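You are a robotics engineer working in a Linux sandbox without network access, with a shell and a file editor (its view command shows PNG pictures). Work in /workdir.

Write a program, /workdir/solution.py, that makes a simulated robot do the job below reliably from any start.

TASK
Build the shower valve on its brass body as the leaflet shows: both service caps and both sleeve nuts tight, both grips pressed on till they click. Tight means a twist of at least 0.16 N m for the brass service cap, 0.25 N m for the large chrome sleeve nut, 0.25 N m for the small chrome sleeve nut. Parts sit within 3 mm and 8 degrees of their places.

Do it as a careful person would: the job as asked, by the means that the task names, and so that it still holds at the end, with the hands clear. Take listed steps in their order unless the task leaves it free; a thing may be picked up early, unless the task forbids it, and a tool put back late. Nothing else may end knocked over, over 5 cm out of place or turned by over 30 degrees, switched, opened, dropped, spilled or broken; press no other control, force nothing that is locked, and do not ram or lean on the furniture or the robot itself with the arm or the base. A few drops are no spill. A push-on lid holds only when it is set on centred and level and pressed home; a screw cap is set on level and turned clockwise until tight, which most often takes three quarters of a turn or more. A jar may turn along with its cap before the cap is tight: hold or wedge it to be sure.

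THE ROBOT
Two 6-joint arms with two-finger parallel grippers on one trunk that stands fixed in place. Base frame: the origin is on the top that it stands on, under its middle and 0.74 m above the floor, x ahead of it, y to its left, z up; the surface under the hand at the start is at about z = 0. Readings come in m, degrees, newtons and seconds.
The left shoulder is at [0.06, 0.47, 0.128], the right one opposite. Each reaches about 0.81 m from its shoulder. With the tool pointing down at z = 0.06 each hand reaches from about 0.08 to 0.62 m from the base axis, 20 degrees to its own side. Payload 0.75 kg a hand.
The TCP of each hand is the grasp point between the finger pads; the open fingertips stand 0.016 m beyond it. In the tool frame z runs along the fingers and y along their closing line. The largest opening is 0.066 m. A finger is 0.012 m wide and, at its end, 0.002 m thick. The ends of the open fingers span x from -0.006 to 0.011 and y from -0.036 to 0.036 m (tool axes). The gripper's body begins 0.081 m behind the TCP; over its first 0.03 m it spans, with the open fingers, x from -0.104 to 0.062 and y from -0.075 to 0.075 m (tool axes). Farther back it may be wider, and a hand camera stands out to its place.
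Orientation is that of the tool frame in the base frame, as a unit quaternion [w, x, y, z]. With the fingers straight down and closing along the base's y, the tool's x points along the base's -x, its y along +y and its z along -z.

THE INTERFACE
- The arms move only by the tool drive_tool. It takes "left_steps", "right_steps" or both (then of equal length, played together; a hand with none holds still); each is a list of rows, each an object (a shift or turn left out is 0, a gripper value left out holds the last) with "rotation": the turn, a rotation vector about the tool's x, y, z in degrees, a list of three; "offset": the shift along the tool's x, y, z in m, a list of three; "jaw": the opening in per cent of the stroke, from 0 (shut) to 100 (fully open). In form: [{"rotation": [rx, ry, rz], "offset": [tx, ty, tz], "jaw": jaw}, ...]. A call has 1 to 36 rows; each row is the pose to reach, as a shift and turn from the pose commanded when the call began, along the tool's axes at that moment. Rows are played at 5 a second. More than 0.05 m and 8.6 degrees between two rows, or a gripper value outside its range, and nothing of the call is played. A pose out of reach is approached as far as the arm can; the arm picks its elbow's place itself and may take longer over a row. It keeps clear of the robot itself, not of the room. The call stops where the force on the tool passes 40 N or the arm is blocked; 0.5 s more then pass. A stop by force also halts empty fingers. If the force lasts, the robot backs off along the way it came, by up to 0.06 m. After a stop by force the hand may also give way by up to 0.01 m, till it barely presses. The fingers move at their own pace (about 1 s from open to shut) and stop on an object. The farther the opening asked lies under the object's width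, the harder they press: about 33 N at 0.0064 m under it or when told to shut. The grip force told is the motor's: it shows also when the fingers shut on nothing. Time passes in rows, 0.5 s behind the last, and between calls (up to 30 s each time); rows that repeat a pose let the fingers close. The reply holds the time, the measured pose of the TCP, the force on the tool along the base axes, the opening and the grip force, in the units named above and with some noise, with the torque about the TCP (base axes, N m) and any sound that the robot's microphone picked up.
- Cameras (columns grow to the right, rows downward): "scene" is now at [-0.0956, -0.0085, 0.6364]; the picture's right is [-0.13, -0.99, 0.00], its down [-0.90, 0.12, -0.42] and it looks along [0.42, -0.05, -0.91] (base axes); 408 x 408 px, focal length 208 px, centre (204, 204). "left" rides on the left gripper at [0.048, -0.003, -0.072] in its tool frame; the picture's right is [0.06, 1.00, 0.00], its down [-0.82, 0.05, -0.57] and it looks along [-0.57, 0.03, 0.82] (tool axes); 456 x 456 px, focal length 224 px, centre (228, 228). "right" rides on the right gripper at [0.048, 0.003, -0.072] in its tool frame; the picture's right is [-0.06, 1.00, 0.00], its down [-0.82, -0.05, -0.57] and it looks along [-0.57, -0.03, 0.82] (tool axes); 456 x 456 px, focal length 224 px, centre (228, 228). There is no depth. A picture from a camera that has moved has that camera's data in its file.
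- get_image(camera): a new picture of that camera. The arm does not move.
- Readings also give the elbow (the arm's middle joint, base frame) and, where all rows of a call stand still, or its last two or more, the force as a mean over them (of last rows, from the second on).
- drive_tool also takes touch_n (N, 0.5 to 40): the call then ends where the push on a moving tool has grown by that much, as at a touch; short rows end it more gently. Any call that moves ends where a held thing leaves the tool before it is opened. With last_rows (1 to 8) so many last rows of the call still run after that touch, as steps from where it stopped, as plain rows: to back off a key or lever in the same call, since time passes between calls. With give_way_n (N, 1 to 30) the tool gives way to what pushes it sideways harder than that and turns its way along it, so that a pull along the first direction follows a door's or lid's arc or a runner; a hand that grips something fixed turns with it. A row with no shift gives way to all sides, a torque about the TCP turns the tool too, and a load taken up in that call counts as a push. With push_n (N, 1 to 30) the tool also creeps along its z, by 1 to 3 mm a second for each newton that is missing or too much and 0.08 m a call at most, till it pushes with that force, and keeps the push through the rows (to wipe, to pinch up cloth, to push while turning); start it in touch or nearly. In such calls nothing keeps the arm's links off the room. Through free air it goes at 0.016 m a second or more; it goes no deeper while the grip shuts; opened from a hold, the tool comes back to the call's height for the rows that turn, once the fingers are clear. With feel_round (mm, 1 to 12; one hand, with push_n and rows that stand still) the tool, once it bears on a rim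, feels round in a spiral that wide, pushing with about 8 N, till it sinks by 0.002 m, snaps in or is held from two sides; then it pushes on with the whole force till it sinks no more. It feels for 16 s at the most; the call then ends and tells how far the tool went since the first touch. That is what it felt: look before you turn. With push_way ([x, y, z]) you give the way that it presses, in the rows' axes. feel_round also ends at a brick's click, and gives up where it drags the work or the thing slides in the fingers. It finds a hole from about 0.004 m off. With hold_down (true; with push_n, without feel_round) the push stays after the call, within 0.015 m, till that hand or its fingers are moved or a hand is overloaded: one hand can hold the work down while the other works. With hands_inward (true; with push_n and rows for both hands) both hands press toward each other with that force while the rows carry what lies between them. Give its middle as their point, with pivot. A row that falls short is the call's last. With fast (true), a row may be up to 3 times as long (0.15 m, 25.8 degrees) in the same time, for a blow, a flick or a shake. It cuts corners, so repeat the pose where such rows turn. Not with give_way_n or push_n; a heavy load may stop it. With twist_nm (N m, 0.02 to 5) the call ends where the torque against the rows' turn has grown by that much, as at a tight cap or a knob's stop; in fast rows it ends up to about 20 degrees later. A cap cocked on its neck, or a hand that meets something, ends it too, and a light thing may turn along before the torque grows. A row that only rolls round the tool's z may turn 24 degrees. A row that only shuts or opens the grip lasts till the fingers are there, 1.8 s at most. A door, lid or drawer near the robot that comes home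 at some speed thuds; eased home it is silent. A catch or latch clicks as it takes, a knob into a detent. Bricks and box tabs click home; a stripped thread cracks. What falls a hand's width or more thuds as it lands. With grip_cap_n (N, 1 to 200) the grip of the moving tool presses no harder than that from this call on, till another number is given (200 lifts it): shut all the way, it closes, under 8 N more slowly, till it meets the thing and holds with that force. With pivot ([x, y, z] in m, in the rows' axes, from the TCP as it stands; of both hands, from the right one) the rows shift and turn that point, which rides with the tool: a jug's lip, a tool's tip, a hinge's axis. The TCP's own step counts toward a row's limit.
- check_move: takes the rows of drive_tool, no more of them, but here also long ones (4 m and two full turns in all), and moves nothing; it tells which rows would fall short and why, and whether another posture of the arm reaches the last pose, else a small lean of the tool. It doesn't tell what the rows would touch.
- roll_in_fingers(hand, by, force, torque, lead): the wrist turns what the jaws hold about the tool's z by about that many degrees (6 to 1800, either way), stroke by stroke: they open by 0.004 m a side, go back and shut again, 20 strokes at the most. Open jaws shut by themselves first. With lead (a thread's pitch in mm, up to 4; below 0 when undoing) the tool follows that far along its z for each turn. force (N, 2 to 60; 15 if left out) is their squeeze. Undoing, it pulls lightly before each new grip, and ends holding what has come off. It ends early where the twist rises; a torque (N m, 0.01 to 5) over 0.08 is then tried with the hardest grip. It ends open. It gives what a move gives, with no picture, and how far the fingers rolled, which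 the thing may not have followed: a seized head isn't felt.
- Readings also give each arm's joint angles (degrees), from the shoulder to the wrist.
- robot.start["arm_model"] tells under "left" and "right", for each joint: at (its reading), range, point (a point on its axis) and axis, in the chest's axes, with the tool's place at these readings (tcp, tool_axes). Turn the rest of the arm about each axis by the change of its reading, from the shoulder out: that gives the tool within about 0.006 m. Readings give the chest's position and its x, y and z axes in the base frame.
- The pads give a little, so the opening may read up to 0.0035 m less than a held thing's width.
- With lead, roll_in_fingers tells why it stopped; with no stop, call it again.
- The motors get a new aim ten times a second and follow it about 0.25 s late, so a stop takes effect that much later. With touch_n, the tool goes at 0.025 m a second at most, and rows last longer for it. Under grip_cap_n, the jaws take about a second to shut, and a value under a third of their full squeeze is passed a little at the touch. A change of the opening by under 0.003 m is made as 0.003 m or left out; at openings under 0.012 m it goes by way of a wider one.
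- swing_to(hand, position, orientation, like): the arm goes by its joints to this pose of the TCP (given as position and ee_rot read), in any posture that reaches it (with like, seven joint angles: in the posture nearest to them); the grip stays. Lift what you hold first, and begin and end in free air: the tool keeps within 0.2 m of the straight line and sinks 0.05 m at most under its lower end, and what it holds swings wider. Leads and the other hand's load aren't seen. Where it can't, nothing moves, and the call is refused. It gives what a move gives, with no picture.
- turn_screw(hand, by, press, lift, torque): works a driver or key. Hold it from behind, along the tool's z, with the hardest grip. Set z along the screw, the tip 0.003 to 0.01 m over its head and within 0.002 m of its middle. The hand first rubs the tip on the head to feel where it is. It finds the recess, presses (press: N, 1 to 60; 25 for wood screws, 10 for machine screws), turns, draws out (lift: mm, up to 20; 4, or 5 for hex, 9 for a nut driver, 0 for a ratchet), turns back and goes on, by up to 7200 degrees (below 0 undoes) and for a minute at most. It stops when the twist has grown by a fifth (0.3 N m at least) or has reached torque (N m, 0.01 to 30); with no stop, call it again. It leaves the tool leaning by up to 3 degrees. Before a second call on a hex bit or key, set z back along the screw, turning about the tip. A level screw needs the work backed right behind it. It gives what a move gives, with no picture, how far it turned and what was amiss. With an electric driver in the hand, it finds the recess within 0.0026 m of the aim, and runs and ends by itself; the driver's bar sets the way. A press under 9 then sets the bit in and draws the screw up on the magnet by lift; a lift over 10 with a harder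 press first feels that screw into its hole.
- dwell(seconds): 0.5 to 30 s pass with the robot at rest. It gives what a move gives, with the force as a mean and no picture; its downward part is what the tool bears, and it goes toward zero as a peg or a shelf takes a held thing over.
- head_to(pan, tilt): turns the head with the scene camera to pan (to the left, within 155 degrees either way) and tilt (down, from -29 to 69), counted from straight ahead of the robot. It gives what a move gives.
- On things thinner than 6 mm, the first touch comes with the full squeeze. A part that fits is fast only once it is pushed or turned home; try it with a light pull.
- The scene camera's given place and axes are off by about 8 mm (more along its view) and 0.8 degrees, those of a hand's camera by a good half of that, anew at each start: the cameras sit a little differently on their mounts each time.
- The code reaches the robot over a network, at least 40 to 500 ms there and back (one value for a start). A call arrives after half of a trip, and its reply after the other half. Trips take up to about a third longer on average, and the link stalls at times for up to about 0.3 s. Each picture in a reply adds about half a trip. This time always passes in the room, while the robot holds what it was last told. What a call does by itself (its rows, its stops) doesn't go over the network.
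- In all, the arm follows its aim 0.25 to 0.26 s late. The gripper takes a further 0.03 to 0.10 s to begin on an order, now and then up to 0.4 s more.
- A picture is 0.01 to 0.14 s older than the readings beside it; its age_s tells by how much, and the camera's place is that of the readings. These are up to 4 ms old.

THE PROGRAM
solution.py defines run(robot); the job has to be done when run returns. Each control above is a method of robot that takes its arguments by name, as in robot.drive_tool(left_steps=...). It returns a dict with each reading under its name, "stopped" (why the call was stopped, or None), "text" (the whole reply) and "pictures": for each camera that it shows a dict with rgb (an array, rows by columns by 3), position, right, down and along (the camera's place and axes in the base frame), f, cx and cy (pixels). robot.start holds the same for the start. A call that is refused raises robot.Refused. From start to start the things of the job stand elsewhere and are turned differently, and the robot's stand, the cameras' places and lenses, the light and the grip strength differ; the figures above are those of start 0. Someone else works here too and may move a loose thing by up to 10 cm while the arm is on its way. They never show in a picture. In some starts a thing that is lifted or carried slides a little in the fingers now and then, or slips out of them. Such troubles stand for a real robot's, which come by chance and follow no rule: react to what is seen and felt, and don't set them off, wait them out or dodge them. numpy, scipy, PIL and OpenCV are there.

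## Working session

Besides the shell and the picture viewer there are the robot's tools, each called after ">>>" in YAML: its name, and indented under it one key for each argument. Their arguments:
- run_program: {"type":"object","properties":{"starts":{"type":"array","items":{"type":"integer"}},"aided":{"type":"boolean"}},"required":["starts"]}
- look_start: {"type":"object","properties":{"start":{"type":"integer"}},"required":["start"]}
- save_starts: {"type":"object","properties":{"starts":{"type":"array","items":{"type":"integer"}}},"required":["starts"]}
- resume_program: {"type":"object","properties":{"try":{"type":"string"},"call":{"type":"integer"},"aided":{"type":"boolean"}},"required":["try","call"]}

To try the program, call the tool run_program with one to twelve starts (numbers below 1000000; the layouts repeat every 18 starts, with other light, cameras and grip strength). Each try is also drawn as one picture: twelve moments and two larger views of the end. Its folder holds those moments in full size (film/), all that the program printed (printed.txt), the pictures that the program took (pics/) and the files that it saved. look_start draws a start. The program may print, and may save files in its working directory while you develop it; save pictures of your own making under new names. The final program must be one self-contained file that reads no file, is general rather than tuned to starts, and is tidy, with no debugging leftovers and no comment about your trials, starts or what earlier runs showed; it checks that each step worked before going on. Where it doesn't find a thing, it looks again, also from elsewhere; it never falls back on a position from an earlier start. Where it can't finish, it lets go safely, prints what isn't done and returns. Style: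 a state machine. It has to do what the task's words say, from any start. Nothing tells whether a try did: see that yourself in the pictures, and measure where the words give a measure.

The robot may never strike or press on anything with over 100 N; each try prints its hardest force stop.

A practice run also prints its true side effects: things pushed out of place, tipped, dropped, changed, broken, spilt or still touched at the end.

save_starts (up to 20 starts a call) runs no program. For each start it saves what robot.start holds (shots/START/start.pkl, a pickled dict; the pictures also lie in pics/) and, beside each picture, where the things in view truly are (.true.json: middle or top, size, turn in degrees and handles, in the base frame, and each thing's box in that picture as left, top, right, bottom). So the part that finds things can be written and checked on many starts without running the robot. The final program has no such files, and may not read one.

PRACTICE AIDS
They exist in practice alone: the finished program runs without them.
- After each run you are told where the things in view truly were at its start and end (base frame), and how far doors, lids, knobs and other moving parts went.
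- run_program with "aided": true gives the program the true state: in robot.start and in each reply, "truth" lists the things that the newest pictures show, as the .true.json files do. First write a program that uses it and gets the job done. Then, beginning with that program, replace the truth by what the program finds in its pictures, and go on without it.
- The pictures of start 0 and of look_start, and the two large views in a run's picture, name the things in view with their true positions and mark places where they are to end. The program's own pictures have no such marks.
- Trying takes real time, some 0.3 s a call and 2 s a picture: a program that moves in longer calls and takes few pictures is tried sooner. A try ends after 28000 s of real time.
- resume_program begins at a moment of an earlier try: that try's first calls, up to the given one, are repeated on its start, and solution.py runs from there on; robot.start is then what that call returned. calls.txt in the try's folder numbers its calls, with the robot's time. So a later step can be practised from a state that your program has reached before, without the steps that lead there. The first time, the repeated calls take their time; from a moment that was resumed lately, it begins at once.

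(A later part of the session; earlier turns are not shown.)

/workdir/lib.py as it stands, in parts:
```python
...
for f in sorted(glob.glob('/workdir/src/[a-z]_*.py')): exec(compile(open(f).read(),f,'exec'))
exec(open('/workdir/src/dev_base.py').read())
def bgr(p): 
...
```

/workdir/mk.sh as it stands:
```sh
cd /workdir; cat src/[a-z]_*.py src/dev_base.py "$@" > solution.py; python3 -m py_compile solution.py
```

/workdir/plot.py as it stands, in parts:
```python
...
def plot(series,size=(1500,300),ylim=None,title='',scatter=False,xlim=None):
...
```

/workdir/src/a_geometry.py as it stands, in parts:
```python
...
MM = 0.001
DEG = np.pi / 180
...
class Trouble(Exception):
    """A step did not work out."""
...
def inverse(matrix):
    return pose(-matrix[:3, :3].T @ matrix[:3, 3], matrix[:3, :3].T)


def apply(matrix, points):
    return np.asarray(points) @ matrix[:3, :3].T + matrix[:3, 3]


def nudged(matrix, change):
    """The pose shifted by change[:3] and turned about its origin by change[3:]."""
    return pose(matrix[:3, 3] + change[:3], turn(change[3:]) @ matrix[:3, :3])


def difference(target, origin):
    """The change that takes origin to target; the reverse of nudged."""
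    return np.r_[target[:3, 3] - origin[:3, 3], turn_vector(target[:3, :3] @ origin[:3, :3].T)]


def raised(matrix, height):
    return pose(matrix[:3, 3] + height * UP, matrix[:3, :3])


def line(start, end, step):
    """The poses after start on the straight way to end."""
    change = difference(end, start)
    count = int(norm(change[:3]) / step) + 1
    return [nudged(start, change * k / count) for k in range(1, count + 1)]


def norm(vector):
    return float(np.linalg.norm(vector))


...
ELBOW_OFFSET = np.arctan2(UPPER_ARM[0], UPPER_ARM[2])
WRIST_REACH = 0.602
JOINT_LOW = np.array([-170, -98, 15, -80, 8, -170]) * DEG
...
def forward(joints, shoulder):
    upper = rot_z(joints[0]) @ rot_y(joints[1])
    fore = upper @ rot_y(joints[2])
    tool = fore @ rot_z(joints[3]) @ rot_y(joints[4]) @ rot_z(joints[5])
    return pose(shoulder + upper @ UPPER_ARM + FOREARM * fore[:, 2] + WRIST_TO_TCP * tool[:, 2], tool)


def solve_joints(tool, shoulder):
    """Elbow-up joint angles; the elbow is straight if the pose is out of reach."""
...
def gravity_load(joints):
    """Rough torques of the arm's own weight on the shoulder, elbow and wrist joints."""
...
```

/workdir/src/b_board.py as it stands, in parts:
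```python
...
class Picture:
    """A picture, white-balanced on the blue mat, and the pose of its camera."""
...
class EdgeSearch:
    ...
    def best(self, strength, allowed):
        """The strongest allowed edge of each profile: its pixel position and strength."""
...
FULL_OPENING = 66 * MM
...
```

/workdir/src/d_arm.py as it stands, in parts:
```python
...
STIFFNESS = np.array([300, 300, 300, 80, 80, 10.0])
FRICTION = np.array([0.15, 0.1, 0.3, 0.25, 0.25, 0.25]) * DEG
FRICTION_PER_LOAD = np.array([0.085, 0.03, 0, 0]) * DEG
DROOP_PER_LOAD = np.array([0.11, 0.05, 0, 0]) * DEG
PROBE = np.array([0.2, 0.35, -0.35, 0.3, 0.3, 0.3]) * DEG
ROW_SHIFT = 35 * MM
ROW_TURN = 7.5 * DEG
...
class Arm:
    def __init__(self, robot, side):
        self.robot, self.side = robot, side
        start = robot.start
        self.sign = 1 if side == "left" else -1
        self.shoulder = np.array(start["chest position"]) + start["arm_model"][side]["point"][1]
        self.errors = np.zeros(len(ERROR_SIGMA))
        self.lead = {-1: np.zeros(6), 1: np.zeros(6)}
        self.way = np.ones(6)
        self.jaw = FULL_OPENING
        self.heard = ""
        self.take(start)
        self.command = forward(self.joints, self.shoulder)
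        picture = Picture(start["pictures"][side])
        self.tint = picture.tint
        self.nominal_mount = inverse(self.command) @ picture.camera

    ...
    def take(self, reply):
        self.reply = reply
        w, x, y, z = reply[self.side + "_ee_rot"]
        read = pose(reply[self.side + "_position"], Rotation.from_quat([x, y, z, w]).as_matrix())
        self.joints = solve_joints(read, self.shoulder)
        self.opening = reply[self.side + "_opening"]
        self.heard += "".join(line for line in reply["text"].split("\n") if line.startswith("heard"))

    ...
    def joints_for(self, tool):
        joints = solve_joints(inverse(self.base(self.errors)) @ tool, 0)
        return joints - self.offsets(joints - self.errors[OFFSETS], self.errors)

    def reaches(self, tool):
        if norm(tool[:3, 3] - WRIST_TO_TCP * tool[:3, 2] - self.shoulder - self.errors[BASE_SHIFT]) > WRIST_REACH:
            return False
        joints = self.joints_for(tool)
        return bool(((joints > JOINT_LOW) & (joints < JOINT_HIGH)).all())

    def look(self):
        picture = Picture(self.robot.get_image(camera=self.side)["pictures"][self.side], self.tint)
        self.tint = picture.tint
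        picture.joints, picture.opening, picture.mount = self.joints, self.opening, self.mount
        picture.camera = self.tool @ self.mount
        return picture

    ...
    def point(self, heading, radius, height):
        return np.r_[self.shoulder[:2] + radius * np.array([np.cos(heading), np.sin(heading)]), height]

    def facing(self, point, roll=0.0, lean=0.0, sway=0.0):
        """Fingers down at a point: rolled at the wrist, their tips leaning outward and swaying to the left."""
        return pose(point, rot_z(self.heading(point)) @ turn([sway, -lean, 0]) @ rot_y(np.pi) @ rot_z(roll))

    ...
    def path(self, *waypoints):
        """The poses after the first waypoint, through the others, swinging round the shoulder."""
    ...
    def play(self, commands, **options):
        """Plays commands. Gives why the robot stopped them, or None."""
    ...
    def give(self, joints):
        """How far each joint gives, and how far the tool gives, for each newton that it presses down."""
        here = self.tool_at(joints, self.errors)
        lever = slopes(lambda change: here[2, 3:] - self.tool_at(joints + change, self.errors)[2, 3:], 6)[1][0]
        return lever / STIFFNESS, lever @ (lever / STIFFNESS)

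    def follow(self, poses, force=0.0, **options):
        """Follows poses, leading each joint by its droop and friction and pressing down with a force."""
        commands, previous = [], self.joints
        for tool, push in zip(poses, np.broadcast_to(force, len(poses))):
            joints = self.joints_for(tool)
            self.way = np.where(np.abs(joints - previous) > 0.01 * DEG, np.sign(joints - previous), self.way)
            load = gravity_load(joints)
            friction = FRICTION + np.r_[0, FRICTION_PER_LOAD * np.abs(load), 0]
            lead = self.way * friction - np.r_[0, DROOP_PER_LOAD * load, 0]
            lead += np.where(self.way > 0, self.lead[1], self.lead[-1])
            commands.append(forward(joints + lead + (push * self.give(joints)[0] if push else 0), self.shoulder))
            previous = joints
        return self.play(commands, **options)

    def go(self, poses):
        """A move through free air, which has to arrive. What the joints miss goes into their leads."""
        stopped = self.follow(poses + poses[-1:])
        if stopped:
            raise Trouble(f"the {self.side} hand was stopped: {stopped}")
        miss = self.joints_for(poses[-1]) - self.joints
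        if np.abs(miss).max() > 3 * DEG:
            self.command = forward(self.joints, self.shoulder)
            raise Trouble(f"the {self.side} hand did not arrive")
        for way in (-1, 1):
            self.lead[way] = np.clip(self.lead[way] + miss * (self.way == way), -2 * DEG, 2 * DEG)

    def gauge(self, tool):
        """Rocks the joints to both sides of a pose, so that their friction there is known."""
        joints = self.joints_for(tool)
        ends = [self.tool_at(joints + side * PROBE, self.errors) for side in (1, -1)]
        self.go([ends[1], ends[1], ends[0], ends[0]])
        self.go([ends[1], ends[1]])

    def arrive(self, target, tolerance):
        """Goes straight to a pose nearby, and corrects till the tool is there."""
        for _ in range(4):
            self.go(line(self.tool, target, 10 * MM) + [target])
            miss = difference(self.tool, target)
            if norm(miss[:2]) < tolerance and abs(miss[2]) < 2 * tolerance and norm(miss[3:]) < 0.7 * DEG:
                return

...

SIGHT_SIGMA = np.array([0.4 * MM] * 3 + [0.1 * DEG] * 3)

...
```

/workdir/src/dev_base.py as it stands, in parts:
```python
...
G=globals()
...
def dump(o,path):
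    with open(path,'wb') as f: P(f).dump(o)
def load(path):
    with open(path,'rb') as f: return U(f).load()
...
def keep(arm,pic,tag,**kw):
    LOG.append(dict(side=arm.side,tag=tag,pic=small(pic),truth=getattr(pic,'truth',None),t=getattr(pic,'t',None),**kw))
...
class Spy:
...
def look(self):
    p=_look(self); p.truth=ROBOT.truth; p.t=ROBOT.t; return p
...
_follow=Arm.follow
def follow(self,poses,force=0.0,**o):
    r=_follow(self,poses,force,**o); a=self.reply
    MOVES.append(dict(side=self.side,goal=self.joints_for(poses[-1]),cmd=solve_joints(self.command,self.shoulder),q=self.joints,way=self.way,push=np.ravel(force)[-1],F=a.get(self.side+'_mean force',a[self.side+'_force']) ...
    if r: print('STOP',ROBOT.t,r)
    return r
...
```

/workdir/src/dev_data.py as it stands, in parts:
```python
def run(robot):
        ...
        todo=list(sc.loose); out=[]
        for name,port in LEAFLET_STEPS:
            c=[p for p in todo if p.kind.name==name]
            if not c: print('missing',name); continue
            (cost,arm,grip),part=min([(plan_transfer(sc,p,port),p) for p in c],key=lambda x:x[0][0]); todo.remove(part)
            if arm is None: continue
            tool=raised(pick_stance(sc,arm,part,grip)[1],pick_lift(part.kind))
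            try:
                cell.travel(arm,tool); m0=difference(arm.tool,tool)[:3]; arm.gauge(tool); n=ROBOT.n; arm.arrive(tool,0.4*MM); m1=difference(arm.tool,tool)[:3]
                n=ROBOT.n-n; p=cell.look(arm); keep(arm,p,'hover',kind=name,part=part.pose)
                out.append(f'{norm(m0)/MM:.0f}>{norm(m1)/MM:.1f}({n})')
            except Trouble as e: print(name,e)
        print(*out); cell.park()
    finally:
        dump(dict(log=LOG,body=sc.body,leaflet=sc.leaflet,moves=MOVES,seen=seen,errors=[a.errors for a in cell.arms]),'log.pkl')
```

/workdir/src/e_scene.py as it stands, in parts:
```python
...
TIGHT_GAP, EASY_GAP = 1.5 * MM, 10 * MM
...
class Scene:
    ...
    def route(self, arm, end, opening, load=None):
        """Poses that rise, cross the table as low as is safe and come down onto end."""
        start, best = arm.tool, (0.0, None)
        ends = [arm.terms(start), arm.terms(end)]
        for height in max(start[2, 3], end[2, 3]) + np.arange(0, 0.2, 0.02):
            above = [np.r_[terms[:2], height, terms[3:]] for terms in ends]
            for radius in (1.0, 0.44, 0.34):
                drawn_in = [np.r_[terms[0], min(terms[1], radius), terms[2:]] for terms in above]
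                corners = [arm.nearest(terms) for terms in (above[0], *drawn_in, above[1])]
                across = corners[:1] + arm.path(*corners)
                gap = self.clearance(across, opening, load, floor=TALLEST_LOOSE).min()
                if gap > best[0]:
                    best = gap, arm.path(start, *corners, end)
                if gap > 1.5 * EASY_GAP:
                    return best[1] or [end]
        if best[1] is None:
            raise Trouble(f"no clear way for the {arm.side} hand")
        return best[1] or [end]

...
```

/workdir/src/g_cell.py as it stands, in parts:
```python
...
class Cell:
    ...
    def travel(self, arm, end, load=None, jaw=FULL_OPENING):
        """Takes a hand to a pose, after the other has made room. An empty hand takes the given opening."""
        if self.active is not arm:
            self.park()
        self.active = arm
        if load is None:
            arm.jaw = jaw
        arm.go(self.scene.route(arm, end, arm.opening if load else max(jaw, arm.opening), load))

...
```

View /workdir/v/a.png

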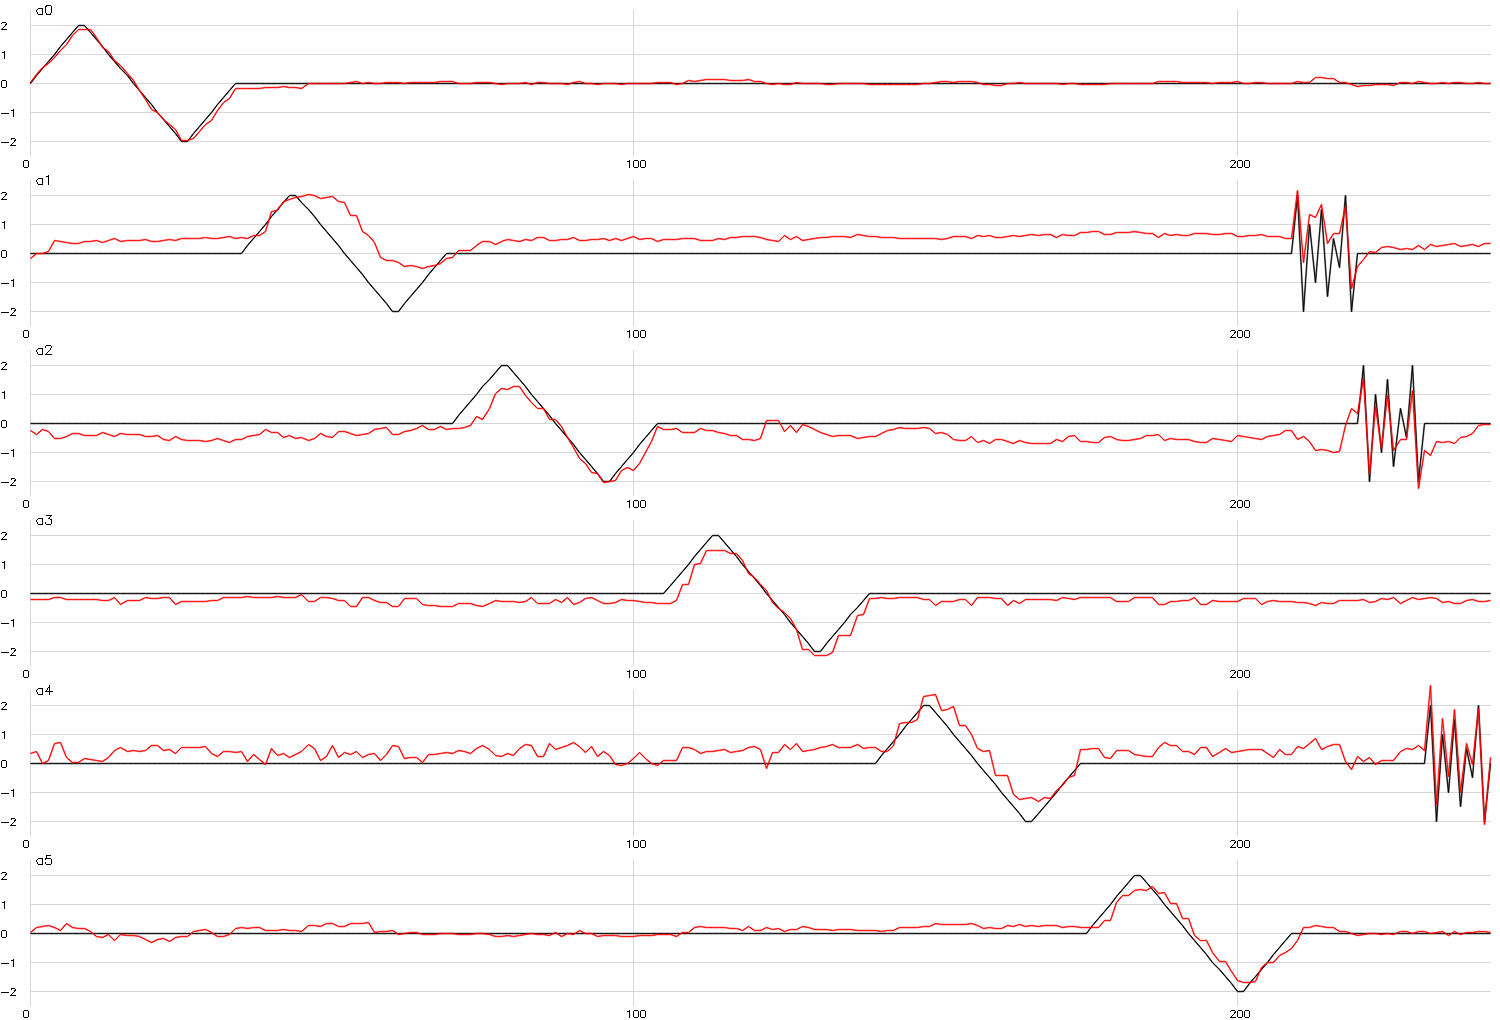

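```bash
cd /workdir; cat > t9.py <<'E'
import pickle,sys,glob
from plot import *
np.set_printoptions(precision=2,suppress=True,linewidth=200)
r=sorted(glob.glob('runs/*_start4'))[-1]
o=pickle.load(open(r+'/out.pkl','rb'))[2:]
q0=np.degrees(o[0][0])
for e in o[:24]+o[140:160]: print(e[1],e[2],e[3][[0,1,3,4,5,6]]*[-1,1,1,-1,1,-1]-q0,e[4],e[5])
E
python3 t9.py; python3 -c "
import pickle; s=pickle.load(open('/workdir/shots/4/start.pkl','rb')); print(s['left_position'],s['left_ee_rot'],s['left_joint angles'],s['pictures']['left']['position'],s['pictures']['left']['right'],s['pictures']['left'].keys())"; cat runs/017_start0/printed.txt | cut -c1-150 | head -30
```

```text
[0. 0. 0. 0. 0. 0.] [ 0.01 -0.2  -0.25 -0.22  0.31  0.03] [-0.   -0.09 -0.41 -0.2   0.4   0.  ] [1.54, -0.39, 3.83] [0.02, 0.19, 0.06]
[0.25 0.   0.   0.   0.   0.  ] [ 0.28 -0.01 -0.41 -0.23  0.4   0.19] [ 0.3  -0.09 -0.31 -0.2   0.4   0.2 ] [-2.7, 0.15, 1.91] [-0.02, -0.02, 0.02]
[0.5 0.  0.  0.  0.  0. ] [ 0.55 -0.02 -0.22 -0.21 -0.01  0.23] [ 0.6   0.01 -0.31 -0.2   0.1   0.3 ] [-0.08, -0.13, 2.81] [-0.07, 0.23, 0.02]
[0.75 0.   0.   0.   0.   0.  ] [ 0.69  0.06 -0.28 -0.22  0.09  0.25] [ 0.7   0.11 -0.31 -0.2   0.1   0.3 ] [-0.9, -0.08, 1.89] [-0.01, 0.06, 0.01]
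[1. 0. 0. 0. 0. 0.] [ 0.89  0.42 -0.53 -0.16  0.68  0.21] [ 0.9   0.31 -0.41 -0.2   0.6   0.3 ] [-12.63, 1.95, -1.8] [-0.03, -0.23, 0.02]
[1.25 0.   0.   0.   0.   0.  ] [ 1.12  0.38 -0.53 -0.16  0.71  0.09] [ 1.1   0.41 -0.51 -0.2   0.6   0.3 ] [-12.0, 1.63, -1.68] [-0.09, -0.19, 0.01]
[1.5 0.  0.  0.  0.  0. ] [ 1.34  0.35 -0.46 -0.24  0.2   0.33] [ 1.3   0.41 -0.51 -0.2   0.2   0.3 ] [1.07, -0.39, 1.97] [-0.03, 0.23, -0.01]
[1.75 0.   0.   0.   0.   0.  ] [ 1.65  0.31 -0.35 -0.23  0.03  0.18] [ 1.6   0.41 -0.51 -0.2   0.2   0.3 ] [1.2, -0.28, 0.89] [-0.1, -0.08, -0.01]
[2. 0. 0. 0. 0. 0.] [ 1.85  0.33 -0.35 -0.23  0.    0.15] [ 1.8   0.41 -0.41 -0.2   0.2   0.3 ] [0.04, 0.18, 0.48] [-0.04, -0.05, -0.03]
[2. 0. 0. 0. 0. 0.] [ 1.86  0.4  -0.44 -0.24  0.14  0.16] [ 1.8   0.41 -0.41 -0.2   0.2   0.3 ] [-0.26, -0.22, 0.64] [-0.08, -0.02, -0.03]
[1.75 0.   0.   0.   0.   0.  ] [ 1.86  0.4  -0.43 -0.24  0.13  0.04] [ 1.8   0.41 -0.41 -0.2   0.2   0.  ] [-0.56, 0.33, 1.07] [-0.04, -0.02, -0.04]
[1.5 0.  0.  0.  0.  0. ] [ 1.57  0.42 -0.43 -0.24  0.1  -0.12] [ 1.6   0.41 -0.41 -0.2   0.2  -0.1 ] [4.66, -0.67, 2.07] [-0.07, 0.07, 0.0]
[1.25 0.   0.   0.   0.   0.  ] [ 1.21  0.37 -0.34 -0.24  0.07 -0.14] [ 1.2   0.41 -0.41 -0.2   0.2  -0.1 ] [2.97, 0.17, 0.63] [-0.11, -0.12, -0.02]
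[1. 0. 0. 0. 0. 0.] [ 1.07  0.42 -0.39 -0.25  0.18 -0.05] [ 1.    0.41 -0.41 -0.2   0.2  -0.1 ] [3.03, -0.06, 0.71] [-0.05, -0.11, 0.03]
[0.75 0.   0.   0.   0.   0.  ] [ 0.78  0.49 -0.48 -0.15  0.44 -0.25] [ 0.8   0.41 -0.41 -0.2   0.4  -0.1 ] [-1.08, 0.64, -0.82] [-0.14, -0.2, 0.02]
[0.5 0.  0.  0.  0.  0. ] [ 0.6   0.39 -0.37 -0.4   0.52 -0.03] [ 0.6   0.41 -0.41 -0.4   0.6   0.  ] [-8.25, 1.97, -1.3] [0.02, 0.23, -0.01]
[0.25 0.   0.   0.   0.   0.  ] [ 0.33  0.43 -0.4  -0.27  0.41 -0.1 ] [ 0.4   0.41 -0.41 -0.3   0.5   0.  ] [1.76, -0.2, 1.18] [-0.05, 0.22, 0.02]
[0. 0. 0. 0. 0. 0.] [ 0.1   0.42 -0.4  -0.27  0.42 -0.09] [ 0.1   0.41 -0.41 -0.3   0.4   0.  ] [4.05, -0.22, 1.11] [-0.06, 0.1, 0.05]
[-0.25 -0.   -0.   -0.   -0.   -0.  ] [-0.27  0.44 -0.41 -0.27  0.41 -0.12] [-0.3   0.41 -0.41 -0.3   0.4  -0.1 ] [-1.03, 0.48, 0.32] [-0.03, 0.23, -0.02]
[-0.5 -0.  -0.  -0.  -0.  -0. ] [-0.57  0.47 -0.45 -0.16  0.42 -0.21] [-0.5   0.41 -0.41 -0.3   0.4  -0.1 ] [-0.39, 0.41, 0.53] [-0.05, 0.16, 0.02]
[-0.75 -0.   -0.   -0.   -0.   -0.  ] [-0.92  0.39 -0.45 -0.17  0.62 -0.33] [-0.9   0.41 -0.51 -0.2   0.8  -0.2 ] [-11.86, 2.29, -2.03] [-0.09, -0.21, 0.02]
[-1. -0. -0. -0. -0. -0.] [-1.02  0.39 -0.43 -0.17  0.6  -0.21] [-1.    0.51 -0.61 -0.2   0.8  -0.2 ] [-7.46, 1.75, -1.3] [-0.1, -0.2, 0.0]
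[-1.25 -0.   -0.   -0.   -0.   -0.  ] [-1.25  0.45 -0.56 -0.15  0.45 -0.2 ] [-1.2   0.51 -0.61 -0.1   0.5  -0.2 ] [2.69, -0.37, 1.89] [-0.05, 0.25, 0.03]
[-1.5 -0.  -0.  -0.  -0.  -0. ] [-1.45  0.48 -0.6  -0.15  0.45 -0.28] [-1.5   0.51 -0.61 -0.1   0.5  -0.2 ] [0.83, 0.47, 0.68] [-0.08, 0.05, 0.0]
[0. 0. 0. 0. 0. 0.] [-0.06  0.57 -0.45 -0.18  0.55  0.07] [-0.    0.51 -0.41 -0.2   0.4   0.2 ] [2.14, -0.38, 0.86] [-0.03, 0.18, -0.01]
[0.   0.   0.   0.   0.25 0.  ] [-0.06  0.53 -0.36 -0.17  0.39  0.07] [-0.    0.51 -0.31 -0.2   0.3   0.2 ] [8.33, -1.46, 2.03] [-0.05, 0.23, -0.02]
[0.  0.  0.  0.  0.5 0. ] [-0.04  0.53 -0.25 -0.18  0.4   0.09] [-0.    0.51 -0.21 -0.2   0.4   0.2 ] [7.98, -1.47, 1.2] [-0.06, -0.05, -0.01]
[0.   0.   0.   0.   0.75 0.  ] [-0.05  0.54 -0.23 -0.2   0.59  0.08] [-0.    0.51 -0.21 -0.2   0.6   0.2 ] [8.65, -1.54, 0.07] [-0.08, -0.2, 0.05]
[0. 0. 0. 0. 1. 0.] [-0.06  0.48 -0.15 -0.15  1.37  0.18] [-0.    0.51 -0.21 -0.2   1.4   0.2 ] [-4.16, 0.53, -1.69] [-0.09, -0.21, 0.02]
[0.   0.   0.   0.   1.25 0.  ] [-0.06  0.5  -0.19 -0.15  1.4   0.18] [-0.    0.51 -0.21 -0.2   1.4   0.2 ] [-2.68, 0.49, -0.87] [-0.07, 0.0, 0.01]
[0.  0.  0.  0.  1.5 0. ] [-0.06  0.51 -0.18 -0.15  1.39  0.18] [-0.    0.51 -0.21 -0.2   1.4   0.2 ] [5.19, -1.0, 0.77] [-0.02, 0.14, 0.03]
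[0.   0.   0.   0.   1.75 0.  ] [-0.05  0.5  -0.18 -0.16  1.5   0.19] [-0.    0.51 -0.21 -0.2   1.5   0.2 ] [2.36, -0.55, -0.4] [-0.12, -0.23, -0.01]
[0. 0. 0. 0. 2. 0.] [-0.02  0.49 -0.15 -0.23  2.29  0.23] [-0.    0.51 -0.21 -0.2   2.3   0.2 ] [-3.22, 0.76, -1.2] [-0.06, -0.19, 0.02]
[0. 0. 0. 0. 2. 0.] [-0.02  0.51 -0.2  -0.23  2.32  0.23] [-0.    0.51 -0.21 -0.2   2.3   0.2 ] [-6.65, 1.23, -2.04] [-0.09, -0.19, -0.02]
[0.   0.   0.   0.   1.75 0.  ] [ 0.03  0.49 -0.36 -0.45  2.37  0.32] [-0.    0.51 -0.41 -0.4   2.5   0.3 ] [-9.39, 1.28, -1.45] [0.09, 0.1, 0.0]
[0.  0.  0.  0.  1.5 0. ] [ 0.04  0.45 -0.32 -0.28  1.8   0.3 ] [-0.    0.51 -0.41 -0.3   2.    0.3 ] [0.04, -0.19, 0.47] [-0.04, 0.22, 0.01]
[0.   0.   0.   0.   1.25 0.  ] [ 0.04  0.5  -0.39 -0.28  1.83  0.3 ] [-0.    0.51 -0.41 -0.3   1.9   0.3 ] [-2.55, 0.1, 0.38] [-0.01, 0.2, 0.0]
[0. 0. 0. 0. 1. 0.] [ 0.02  0.55 -0.57 -0.28  1.95  0.28] [-0.    0.51 -0.51 -0.3   1.9   0.3 ] [-10.85, 1.59, -2.16] [-0.07, -0.04, 0.02]
[0.   0.   0.   0.   0.75 0.  ] [ 0.05  0.56 -0.62 -0.22  1.3   0.3 ] [-0.    0.51 -0.51 -0.2   1.2   0.3 ] [2.63, -0.45, 1.64] [-0.01, 0.23, -0.02]
[0.  0.  0.  0.  0.5 0. ] [ 0.05  0.57 -0.6  -0.22  1.28  0.3 ] [-0.    0.51 -0.61 -0.2   1.2   0.3 ] [-2.31, 0.46, 0.39] [-0.01, 0.12, -0.02]
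[0.   0.   0.   0.   0.25 0.  ] [ 0.04  0.5  -0.48 -0.44  0.97  0.33] [-0.    0.51 -0.61 -0.4   1.1   0.3 ] [-9.6, 1.47, -1.19] [0.0, 0.11, 0.02]
[0. 0. 0. 0. 0. 0.] [ 0.01  0.61 -0.66 -0.16  0.5   0.25] [-0.    0.61 -0.61 -0.2   0.4   0.3 ] [0.46, 0.11, 0.69] [-0.03, 0.23, 0.01]
[-0.   -0.   -0.   -0.   -0.25 -0.  ] [-0.07  0.56 -0.62 -0.15  0.39  0.17] [-0.1   0.61 -0.61 -0.2   0.4   0.2 ] [-7.49, 1.68, -1.16] [-0.11, -0.04, 0.01]
[-0.  -0.  -0.  -0.  -0.5 -0. ] [-0.06  0.6  -0.71 -0.15  0.44  0.17] [-0.1   0.61 -0.71 -0.2   0.4   0.2 ] [-9.1, 1.99, -1.43] [-0.09, -0.05, -0.02]
[0.3401, 0.3084, 0.2407] [-0.007, 0.001, 1.0, 0.003] [29.9, -6.2, 0.0, 94.8, 0.1, 92.4, 29.8] [0.2939 0.3045 0.312 ] [-0.0566  0.9983  0.0066] dict_keys(['position', 'right', 'down', 'along', 'f', 'cx', 'cy', 'age_s', 'rgb'])
-2 [-2.43 -1.35 -1.07 -0.92 -1.36 -2.08] [1.0, 0.5, 3.5]
-1 [-1.68 -0.57 -0.9  -0.2  -0.85 -1.24] [-17.6, 0.9, -4.0]
0 [-0.56  0.58  0.44  0.65  0.46 -0.26] [-18.3, 0.8, -3.5]
0.25 [-0.55  0.57  0.44  1.11  0.48 -0.13] [-14.8, 1.0, -2.3]
0.5 [-0.24  0.64  0.53  1.33  0.52  0.03] [-7.1, 0.4, 0.0]
0.75 [-0.28  1.    0.68  1.66  0.9   0.48] [-18.2, 1.4, -4.0]
1 [0.37 1.26 1.01 1.65 0.98 0.8 ] [-5.8, -0.2, 0.3]
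1.5 [0.89 1.75 1.53 2.1  1.48 1.17] [-14.5, 0.9, -2.8]
1 [0.91 1.8  1.63 1.99 1.53 1.18] [-4.7, 0.9, 0.6]
0.5 [0.35 1.79 0.71 1.54 0.49 0.36] [16.9, -0.2, 2.8]
0 [-0.05  1.57  0.66  0.97  0.63  0.14] [-8.4, 0.8, -4.7]
-0.25 [-0.56  1.79  0.43  0.98  0.15 -0.55] [22.8, -1.8, 1.9]
-0.5 [-0.56  1.67  0.3   0.41  0.13 -0.56] [3.8, 0.1, -4.2]
-0.75 [-0.67  1.24 -0.23  0.19 -0.44 -0.59] [23.7, -0.9, 1.6]
-1 [-1.13  1.04 -0.52  0.09 -0.54 -0.93] [7.9, -0.2, -1.7]
-1.5 [-1.58  0.74 -0.7  -0.34 -0.94 -1.6 ] [23.5, -0.6, 1.9]
dither 0.9 1 1 [-0.24  1.59  0.03  0.75 -0.09 -0.04]
dither 0.9 1 -1 [-0.24  0.56 -0.18  0.65  0.33 -0.09]
dither 0.9 2 1 [-0.35  1.19 -0.08  0.76 -0.04 -0.06]
dither 0.9 2 -1 [-0.26  0.96  0.01  0.87  0.09 -0.19]
dither 1.3 1 1 [-0.22  1.6  -0.38  0.63  0.18 -0.04]
dither 1.3 1 -1 [-0.23  0.97 -0.35  0.88  0.21 -0.3 ]
dither 1.3 2 1 [-0.45  1.56 -0.35  0.87  0.06 -0.5 ]
dither 1.3 2 -1 [-0.25  1.27 -0.88  0.53  0.54 -0.46]
-2 [-2.3  -2.01 -1.78 -0.82 -1.79 -2.48] [1.3, 0.4, 4.0]
-1 [-1.68 -1.17 -1.62 -0.19 -1.25 -1.57] [-9.4, -0.7, -2.1]
0 [-0.58 -0.17 -0.74  0.71 -0.35 -0.41] [-9.9, 1.0, -2.5]
0.25 [-0.48  0.17 -0.37  1.06  0.02 -0.37] [-9.6, 0.0, -1.2]
0.5 [-0.29  0.2  -0.34  1.3   0.03 -0.35] [-8.6, -0.2, -1.8]
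0.75 [-0.33  0.73  0.17  1.78  0.49 -0.08] [-9.7, 0.4, -2.0]
```

```bash
cd /workdir; cat > src/dev_run.py <<'E'
def run(robot):
    G['ROBOT']=Spy(robot)
    L=Arm(ROBOT,'left'); out=[]
    def rec(tag,T):
        r=L.reply; out.append((tag,(solve_joints(T,L.shoulder)-q)/DEG,(L.joints-q)/DEG,difference(T,tool),difference(forward(L.joints,L.shoulder),tool),r.get('left_mean force',r['left_force']),r['left_torque']))
    def step(tag,d,n=3):
        T=nudged(tool,np.array(d,float)*np.r_[[MM]*3,[DEG]*3]); L.play([T]*n); rec(tag,T)
    tool=L.facing(L.point(0*DEG,0.5,0.1))
    L.play([forward(solve_joints(t,L.shoulder),L.shoulder) for t in L.path(L.tool,raised(tool,0.1),tool)]); q=solve_joints(tool,L.shoulder)
    for i in range(12): step('const',[0]*6)
    for i in range(12): L.take(ROBOT.dwell(seconds=0.5)); rec('dwell',tool)
    for i in range(12): step('tiny',[0,0,0,0,0,0.02*(i%2)])
    for i in range(16): step('roll',[0,0,0,0,0,2*(i%2)])
    for i in range(16): step('y',[0,3*(i%2),0,0,0,0])
    for i in list(range(20))+list(range(20,-1,-1)): step('x',[0.25*i,0,0,0,0,0])
    for i in range(16): step('xc',[5*(i%2),0,0,0,0,0])
    for i in range(16): step('zc',[0,0,30*(1-i%2),0,0,0])
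    for i in range(25): step('z',[0,0,-1.5*i,0,0,0],2)
    pickle.dump(out,open('out.pkl','wb'))
E
sh mk.sh src/dev_run.py
```

```text
(no output)
```

>>> run_program:
  starts: [4]
  aided: true

```text
start 4: the program ran to its end; ended at 203 s after 167 calls; force stops 0; side effects: none; picture: runs/020_start4/film.png
truly, at the start (base frame, m): mesh strainer middle [0.506, 0.209, 0.015], turned -163.0 degrees; green check valve middle [0.238, 0.087, 0.014], turned 47.0 degrees; mesh strainer middle [0.51, 0.01, 0.015], turned 142.0 degrees; green check valve middle [0.336, 0.326, 0.014], turned 170.0 degrees; thermostat cartridge middle [0.155, -0.346, 0.033], turned 174.0 degrees; flow cartridge middle [0.327, -0.093, 0.029], turned -62.0 degrees; red stop ring middle [0.583, 0.343, 0.005], turned -2.0 degrees; brass service cap middle [0.132, 0.143, 0.017], turned 37.0 degrees; brass service cap middle [0.463, 0.199, 0.017], turned -173.0 degrees; large chrome sleeve nut middle [0.31, -0.174, 0.011], turned -45.0 degrees; temperature grip middle [0.415, -0.116, 0.014], turned -126.0 degrees; small chrome sleeve nut middle [0.487, -0.301, 0.011], turned -112.0 degrees; flow grip middle [0.092, 0.003, 0.014], turned -29.0 degrees; check valve holder middle [0.27, 0.27, 0.007], turned -90.0 degrees; leaflet middle [0.659, 0.018, 0.133], turned -90.0 degrees
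truly, at the end (base frame, m): mesh strainer middle [0.506, 0.209, 0.015], turned -163.0 degrees; green check valve middle [0.238, 0.087, 0.014], turned 47.0 degrees; mesh strainer middle [0.51, 0.01, 0.015], turned 142.0 degrees; green check valve middle [0.336, 0.326, 0.014], turned 170.0 degrees; thermostat cartridge middle [0.155, -0.346, 0.033], turned 174.0 degrees; flow cartridge middle [0.327, -0.093, 0.029], turned -62.0 degrees; red stop ring middle [0.583, 0.343, 0.005], turned -2.0 degrees; brass service cap middle [0.132, 0.143, 0.017], turned 37.0 degrees; brass service cap middle [0.463, 0.199, 0.017], turned -173.0 degrees; large chrome sleeve nut middle [0.31, -0.174, 0.011], turned -45.0 degrees; temperature grip middle [0.415, -0.116, 0.014], turned -126.0 degrees; small chrome sleeve nut middle [0.487, -0.301, 0.011], turned -112.0 degrees; flow grip middle [0.092, 0.003, 0.014], turned -29.0 degrees; check valve holder middle [0.27, 0.27, 0.007], turned -90.0 degrees; leaflet middle [0.659, 0.018, 0.133], turned -90.0 degrees
```

```bash
cd /workdir; cat > t9.py <<'E'
import pickle,sys,glob
from plot import *
r=sorted(glob.glob('runs/*_start4'))[-1]
o=pickle.load(open(r+'/out.pkl','rb'))
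print([(i,e[0]) for i,e in enumerate(o) if i==0 or e[0]!=o[i-1][0]])
c,q,C,Q,F,T=(np.array([e[k] for e in o]) for k in range(1,7)); x=np.arange(len(o))
ims=[plot([(x,q[:,j]-c[:,j],0)],(1500,140),None,f'a{j} - command') for j in (1,2,4)]
ims+=[plot([(x,1000*C[:,0],6),(x,1000*Q[:,0],0)],(1500,200),None,'x'),plot([(x,1000*(Q-C)[:,1],0),(x,1000*(Q-C)[:,2],2)],(1500,200),None,'y,z err'),plot([(x,F[:,0]),(x,F[:,2],2)],(1500,140),None,'F'),plot([(x,T[:,1])],(1500,140),None,'Ty')]
cv2.imwrite('v/a.png',np.vstack(ims))
E
python3 t9.py
```

```text
[(0, 'const'), (12, 'dwell'), (24, 'tiny'), (36, 'roll'), (52, 'y'), (68, 'x'), (109, 'xc'), (125, 'zc'), (141, 'z')]
```

View /workdir/v/a.png

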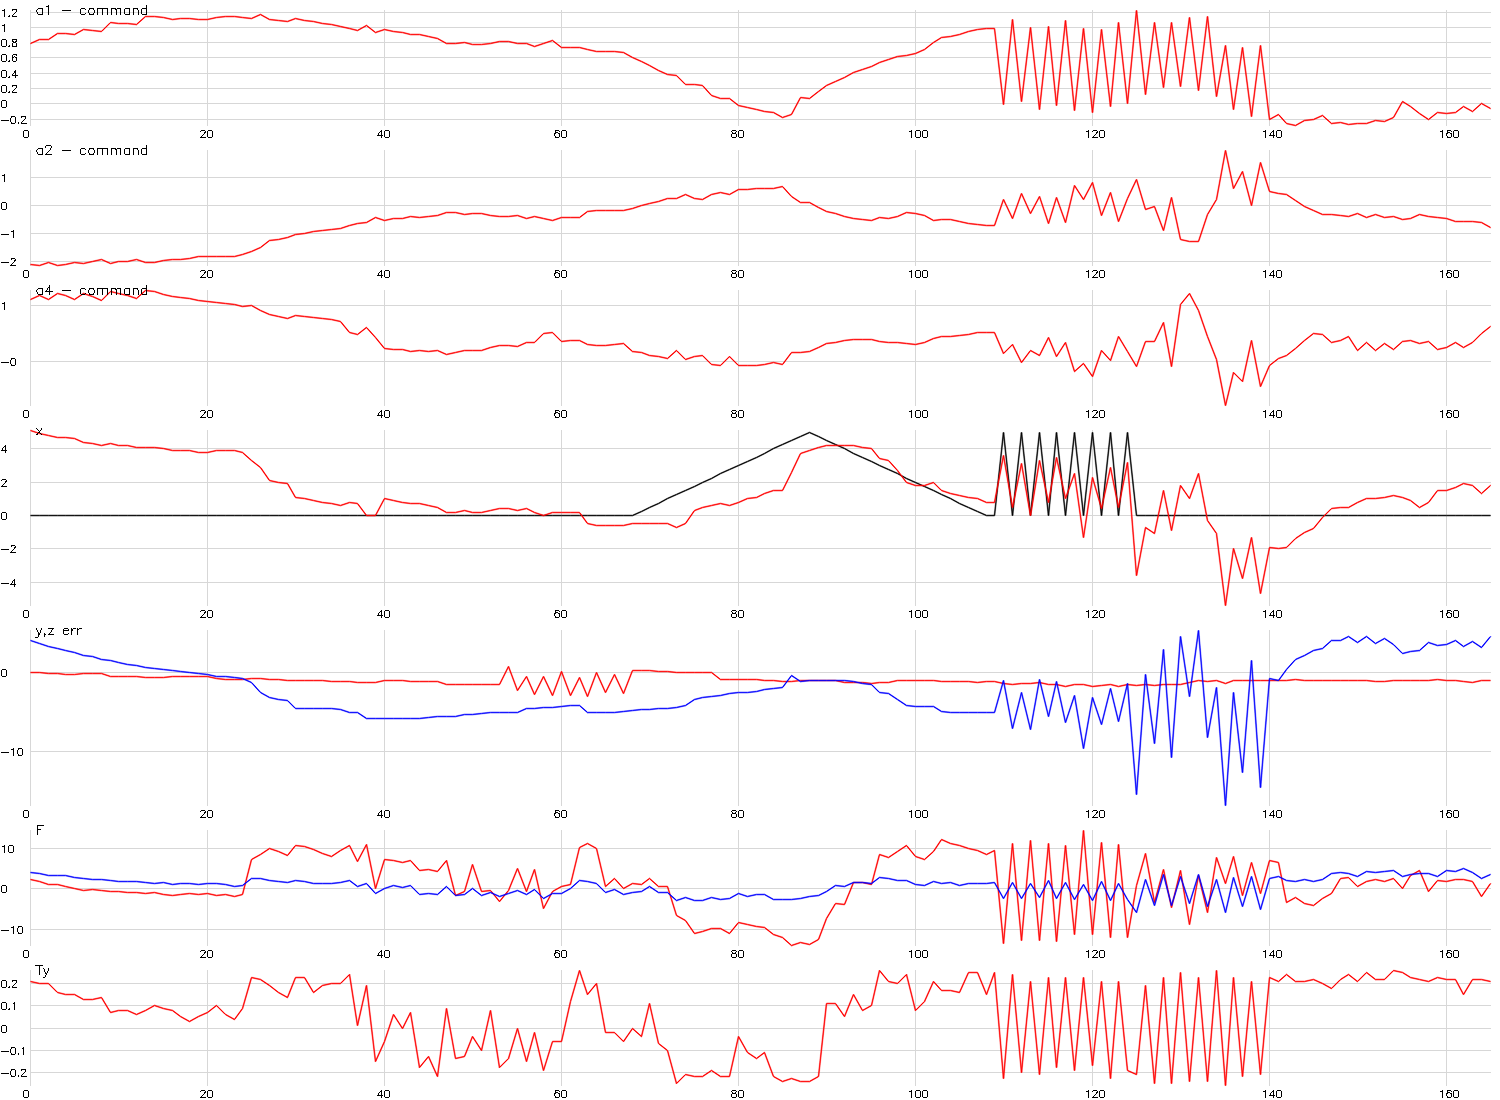

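```bash
cd /workdir; cat > src/dev_run.py <<'E'
def run(robot):
    G['ROBOT']=Spy(robot)
    L=Arm(ROBOT,'left'); rng=np.random.default_rng(0)
    def at(d): return nudged(tool,np.array(d,float)*np.r_[[MM]*3,[DEG]*3])
    for r in (0.5,0.35):
        tool=L.facing(L.point(0*DEG,r,0.1))
        L.play([forward(solve_joints(t,L.shoulder),L.shoulder) for t in L.path(L.tool,raised(tool,0.06))]); q=solve_joints(tool,L.shoulder)
        tiny=lambda n,a=0.02:[at([0,0,0,0,0,a*(i%2)]) for i in range(n)]
        down=lambda zs:[at([0,0,z,0,0,0]) for z in zs]
        P={'plain':down([30,0,0,0]),'tiny6':down([30,0])+tiny(6),'tiny12':down([30,0])+tiny(12),'tiny24':down([30,0])+tiny(24),'tinier12':down([30,0])+tiny(12,0.001),
           'geo':down([30,20,12,7,4,2,1,.5,.2,.1,0,0]),'slow':down(list(np.arange(30,-.1,-2.0))+[0])}
        for name,rows in P.items():
            res=[]
            for k in range(7):
                L.play([at([rng.uniform(-40,0),rng.uniform(-40,40),60,0,0,0]),at([0,0,50,0,0,0])]+rows); res.append(np.r_[difference(forward(L.joints,L.shoulder),tool)[:3]/MM,((L.joints-q)/DEG)[[1,2,4]]])
            print(r,name,np.mean(res,0),np.std(res,0))
E
sh mk.sh src/dev_run.py
```

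```text
(no output)
```

>>> run_program:
  starts: [4]
  aided: true

```text
start 4: the program ran to its end; ended at 394 s after 100 calls; force stops 0; side effects: none; picture: runs/021_start4/film.png
truly, at the start (base frame, m): mesh strainer middle [0.506, 0.209, 0.015], turned -163.0 degrees; green check valve middle [0.238, 0.087, 0.014], turned 47.0 degrees; mesh strainer middle [0.51, 0.01, 0.015], turned 142.0 degrees; green check valve middle [0.336, 0.326, 0.014], turned 170.0 degrees; thermostat cartridge middle [0.155, -0.346, 0.033], turned 174.0 degrees; flow cartridge middle [0.327, -0.093, 0.029], turned -62.0 degrees; red stop ring middle [0.583, 0.343, 0.005], turned -2.0 degrees; brass service cap middle [0.132, 0.143, 0.017], turned 37.0 degrees; brass service cap middle [0.463, 0.199, 0.017], turned -173.0 degrees; large chrome sleeve nut middle [0.31, -0.174, 0.011], turned -45.0 degrees; temperature grip middle [0.415, -0.116, 0.014], turned -126.0 degrees; small chrome sleeve nut middle [0.487, -0.301, 0.011], turned -112.0 degrees; flow grip middle [0.092, 0.003, 0.014], turned -29.0 degrees; check valve holder middle [0.27, 0.27, 0.007], turned -90.0 degrees; leaflet middle [0.659, 0.018, 0.133], turned -90.0 degrees
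truly, at the end (base frame, m): mesh strainer middle [0.506, 0.209, 0.015], turned -163.0 degrees; green check valve middle [0.238, 0.087, 0.014], turned 47.0 degrees; mesh strainer middle [0.51, 0.01, 0.015], turned 142.0 degrees; green check valve middle [0.336, 0.326, 0.014], turned 170.0 degrees; thermostat cartridge middle [0.155, -0.346, 0.033], turned 174.0 degrees; flow cartridge middle [0.327, -0.093, 0.029], turned -62.0 degrees; red stop ring middle [0.583, 0.343, 0.005], turned -2.0 degrees; brass service cap middle [0.132, 0.143, 0.017], turned 37.0 degrees; brass service cap middle [0.463, 0.199, 0.017], turned -173.0 degrees; large chrome sleeve nut middle [0.31, -0.174, 0.011], turned -45.0 degrees; temperature grip middle [0.415, -0.116, 0.014], turned -126.0 degrees; small chrome sleeve nut middle [0.487, -0.301, 0.011], turned -112.0 degrees; flow grip middle [0.092, 0.003, 0.014], turned -29.0 degrees; check valve holder middle [0.27, 0.27, 0.007], turned -90.0 degrees; leaflet middle [0.659, 0.018, 0.133], turned -90.0 degrees
0.5 plain [ 1.16 -0.26  3.29 -0.09 -0.49  0.3 ] [0.79 1.92 2.12 0.2  0.27 0.36]
0.5 tiny6 [ 1.36 -0.93  1.86  0.15 -0.61  0.37] [0.42 0.96 0.9  0.12 0.18 0.13]
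0.5 tiny12 [ 1.17 -1.61  1.7   0.1  -0.5   0.29] [0.31 0.49 0.62 0.13 0.14 0.09]
0.5 tiny24 [ 0.27 -1.24  0.84  0.06 -0.27  0.26] [1.07 0.5  1.19 0.09 0.33 0.12]
0.5 tinier12 [ 1.03 -0.86  3.26 -0.09 -0.48  0.33] [0.66 1.01 1.72 0.12 0.48 0.42]
0.5 geo [ 0.93 -1.93  2.5  -0.01 -0.47  0.33] [0.45 0.8  1.19 0.12 0.2  0.16]
0.5 slow [ 0.91 -1.54  3.56 -0.13 -0.48  0.36] [0.41 0.58 0.79 0.08 0.14 0.11]
0.35 plain [ 1.61 -0.13  3.44 -0.24 -0.41  0.23] [1.18 0.85 1.4  0.24 0.26 0.25]
0.35 tiny6 [ 1.37 -1.44  2.63 -0.1  -0.41  0.29] [0.76 0.95 1.37 0.27 0.22 0.15]
0.35 tiny12 [ 0.57 -0.93  2.07 -0.18 -0.2   0.19] [1.38 0.41 1.47 0.06 0.28 0.09]
0.35 tiny24 [ 1.01 -1.16  1.54 -0.05 -0.25  0.13] [0.44 0.46 0.66 0.14 0.12 0.06]
0.35 tinier12 [ 1.19 -0.19  4.13 -0.35 -0.41  0.37] [1.14 1.25 1.15 0.2  0.34 0.25]
0.35 geo [ 1.54 -1.03  3.41 -0.2  -0.45  0.31] [0.47 0.7  0.66 0.1  0.1  0.12]
0.35 slow [ 1.9  -1.23  3.6  -0.23 -0.46  0.23] [0.5  0.49 0.49 0.06 0.16 0.11]
```

```bash
cd /workdir
python3 - <<'E'
p='/workdir/src/d_arm.py'; s=open(p).read()
a=s.index('    def follow(self'); b=s.index('SIGHT_SIGMA =')
s=s[:a]+'''    def follow(self, poses, force=0.0, **options):
        """Follows poses, leading each joint by its droop and friction and pressing down with a force."""
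        commands = []
        for tool, push in zip(poses, np.broadcast_to(force, len(poses))):
            joints = self.joints_for(tool)
            load = gravity_load(joints)
            friction = FRICTION + np.r_[0, FRICTION_PER_LOAD * np.abs(load), 0]
            self.lead = np.clip(self.lead + LEAD_GAIN * (joints - self.planned), -friction, friction)
            self.planned = joints
            aim = joints + self.lead - np.r_[0, DROOP_PER_LOAD * load, 0] + (push * self.give(joints)[0] if push else 0)
            commands.append(nudged(forward(aim, self.shoulder), self.trim))
        return self.play(commands, **options)

    def go(self, poses):
        """A move through free air, which has to arrive."""
        stopped = self.follow(poses + poses[-1:])
        if stopped:
            raise Trouble(f"the {self.side} hand was stopped: {stopped}")
        if norm(difference(self.tool, poses[-1])[:3]) > 25 * MM:
            self.command = forward(self.joints, self.shoulder)
            raise Trouble(f"the {self.side} hand did not arrive")

    def correct(self, target, point):
        """Trims the commands by most of what a point that rides with the tool misses its place by."""
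        tool = self.tool
        shift = 0.8 * (apply(target, point) - apply(tool, point))
        rotation = 0.4 * difference(target, tool)[3:]
        self.trim += np.r_[shift - np.cross(rotation, tool[:3, :3] @ point), rotation]

    def creep(self, start, end, point=(0, 0, 0), legs=3):
        """Goes slowly and straight from the pose last aimed at to another, correcting after each leg."""
        poses = line(start, end, min(2.5 * MM, norm(difference(end, start)[:3]) / (2 * legs) + 1e-6))
        for leg in np.array_split(np.arange(len(poses)), min(legs, len(poses))):
            self.correct(start, point)
            self.go([poses[i] for i in leg])
            start = poses[leg[-1]]

    def set_jaw(self, opening):
        self.jaw = float(np.clip(opening, 0, FULL_OPENING))
        return self.play([self.command] * 3)


'''+s[b:]
s=s.replace('''PROBE = np.array([0.2, 0.35, -0.35, 0.3, 0.3, 0.3]) * DEG\n''','LEAD_GAIN = 4\n')
s=s.replace('''        self.lead = {-1: np.zeros(6), 1: np.zeros(6)}
        self.way = np.ones(6)
''','''        self.lead, self.trim = np.zeros(6), np.zeros(6)
''').replace('''        self.command = forward(self.joints, self.shoulder)
        picture = Picture(start''','''        self.planned = self.joints
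        self.command = forward(self.joints, self.shoulder)
        picture = Picture(start''')
s=s.replace('''        picture.joints, picture.opening''','''        self.joints = solve_joints(picture.camera @ inverse(self.nominal_mount), self.shoulder)
        picture.joints, picture.opening''')
s=s.replace("FRICTION = np.array([0.15, 0.1, 0.3, 0.25, 0.25, 0.25])","FRICTION = np.array([0.12, 0.1, 0.3, 0.2, 0.2, 0.2])")
s=s.replace("DROOP_PER_LOAD = np.array([0.11, 0.05, 0, 0])","DROOP_PER_LOAD = np.array([0.09, 0, 0, 0])")
open(p,'w').write(s)
p='/workdir/src/a_geometry.py'; s=open(p).read()
s=s.replace("WRIST_REACH = 0.602","WRIST_REACH = 0.598")
open(p,'w').write(s)
p='/workdir/src/g_cell.py'; s=open(p).read()
s=s.replace('''        arm.go(self.scene.route(arm, end, arm.opening if load''','''        arm.trim[:] = 0
        arm.go(self.scene.route(arm, end, arm.opening if load''')
open(p,'w').write(s)
p='/workdir/src/e_scene.py'; s=open(p).read()
s=s.replace('''                if gap > 1.5 * EASY_GAP:
                    return best[1] or [end]
        if best[1] is None:
            raise Trouble(f"no clear way for the {arm.side} hand")
        return best[1] or [end]''','''                if gap > 1.5 * EASY_GAP:
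                    return eased([start] + best[1])
        if best[1] is None:
            raise Trouble(f"no clear way for the {arm.side} hand")
        return eased([start] + best[1])''')
open(p,'w').write(s)
p='/workdir/src/a_geometry.py'; s=open(p).read()
s=s.replace('''def norm(vector):''','''def eased(poses):
    """The poses after the first, with the last step taken ever more slowly."""
    before = poses[max(len(poses) - 2, 0)]
    step = difference(poses[-1], before)
    return poses[1:-1] + [nudged(before, share * step) for share in (0.5, 0.75, 0.88, 0.95, 1)]


def norm(vector):''')
open(p,'w').write(s)
p='/workdir/src/dev_base.py'; s=open(p).read()
s=s.replace("way=self.way,","way=self.lead,trim=self.trim.copy(),target=poses[-1],")
open(p,'w').write(s)
p='/workdir/src/dev_data.py'; s=open(p).read()
a=s.index("                cell.travel(arm,tool);"); b=s.index("            except Trouble")
s=s[:a]+'''                high=raised(tool,0.02)
                if not arm.reaches(high): high=raised(tool,0.01)
                cell.travel(arm,high); m0=difference(arm.tool,high)[:3]; arm.creep(high,tool,legs=4); m1=difference(arm.tool,tool)[:3]
                p=cell.look(arm); keep(arm,p,'hover',kind=name,part=part.pose)
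                out.append(f'{norm(m0)/MM:.0f}>{norm(m1[:2])/MM:.1f},{m1[2]/MM:.1f}')
'''+s[b:]
open(p,'w').write(s)
E
sh mk.sh src/dev_data.py
```

```text
(no output)
```

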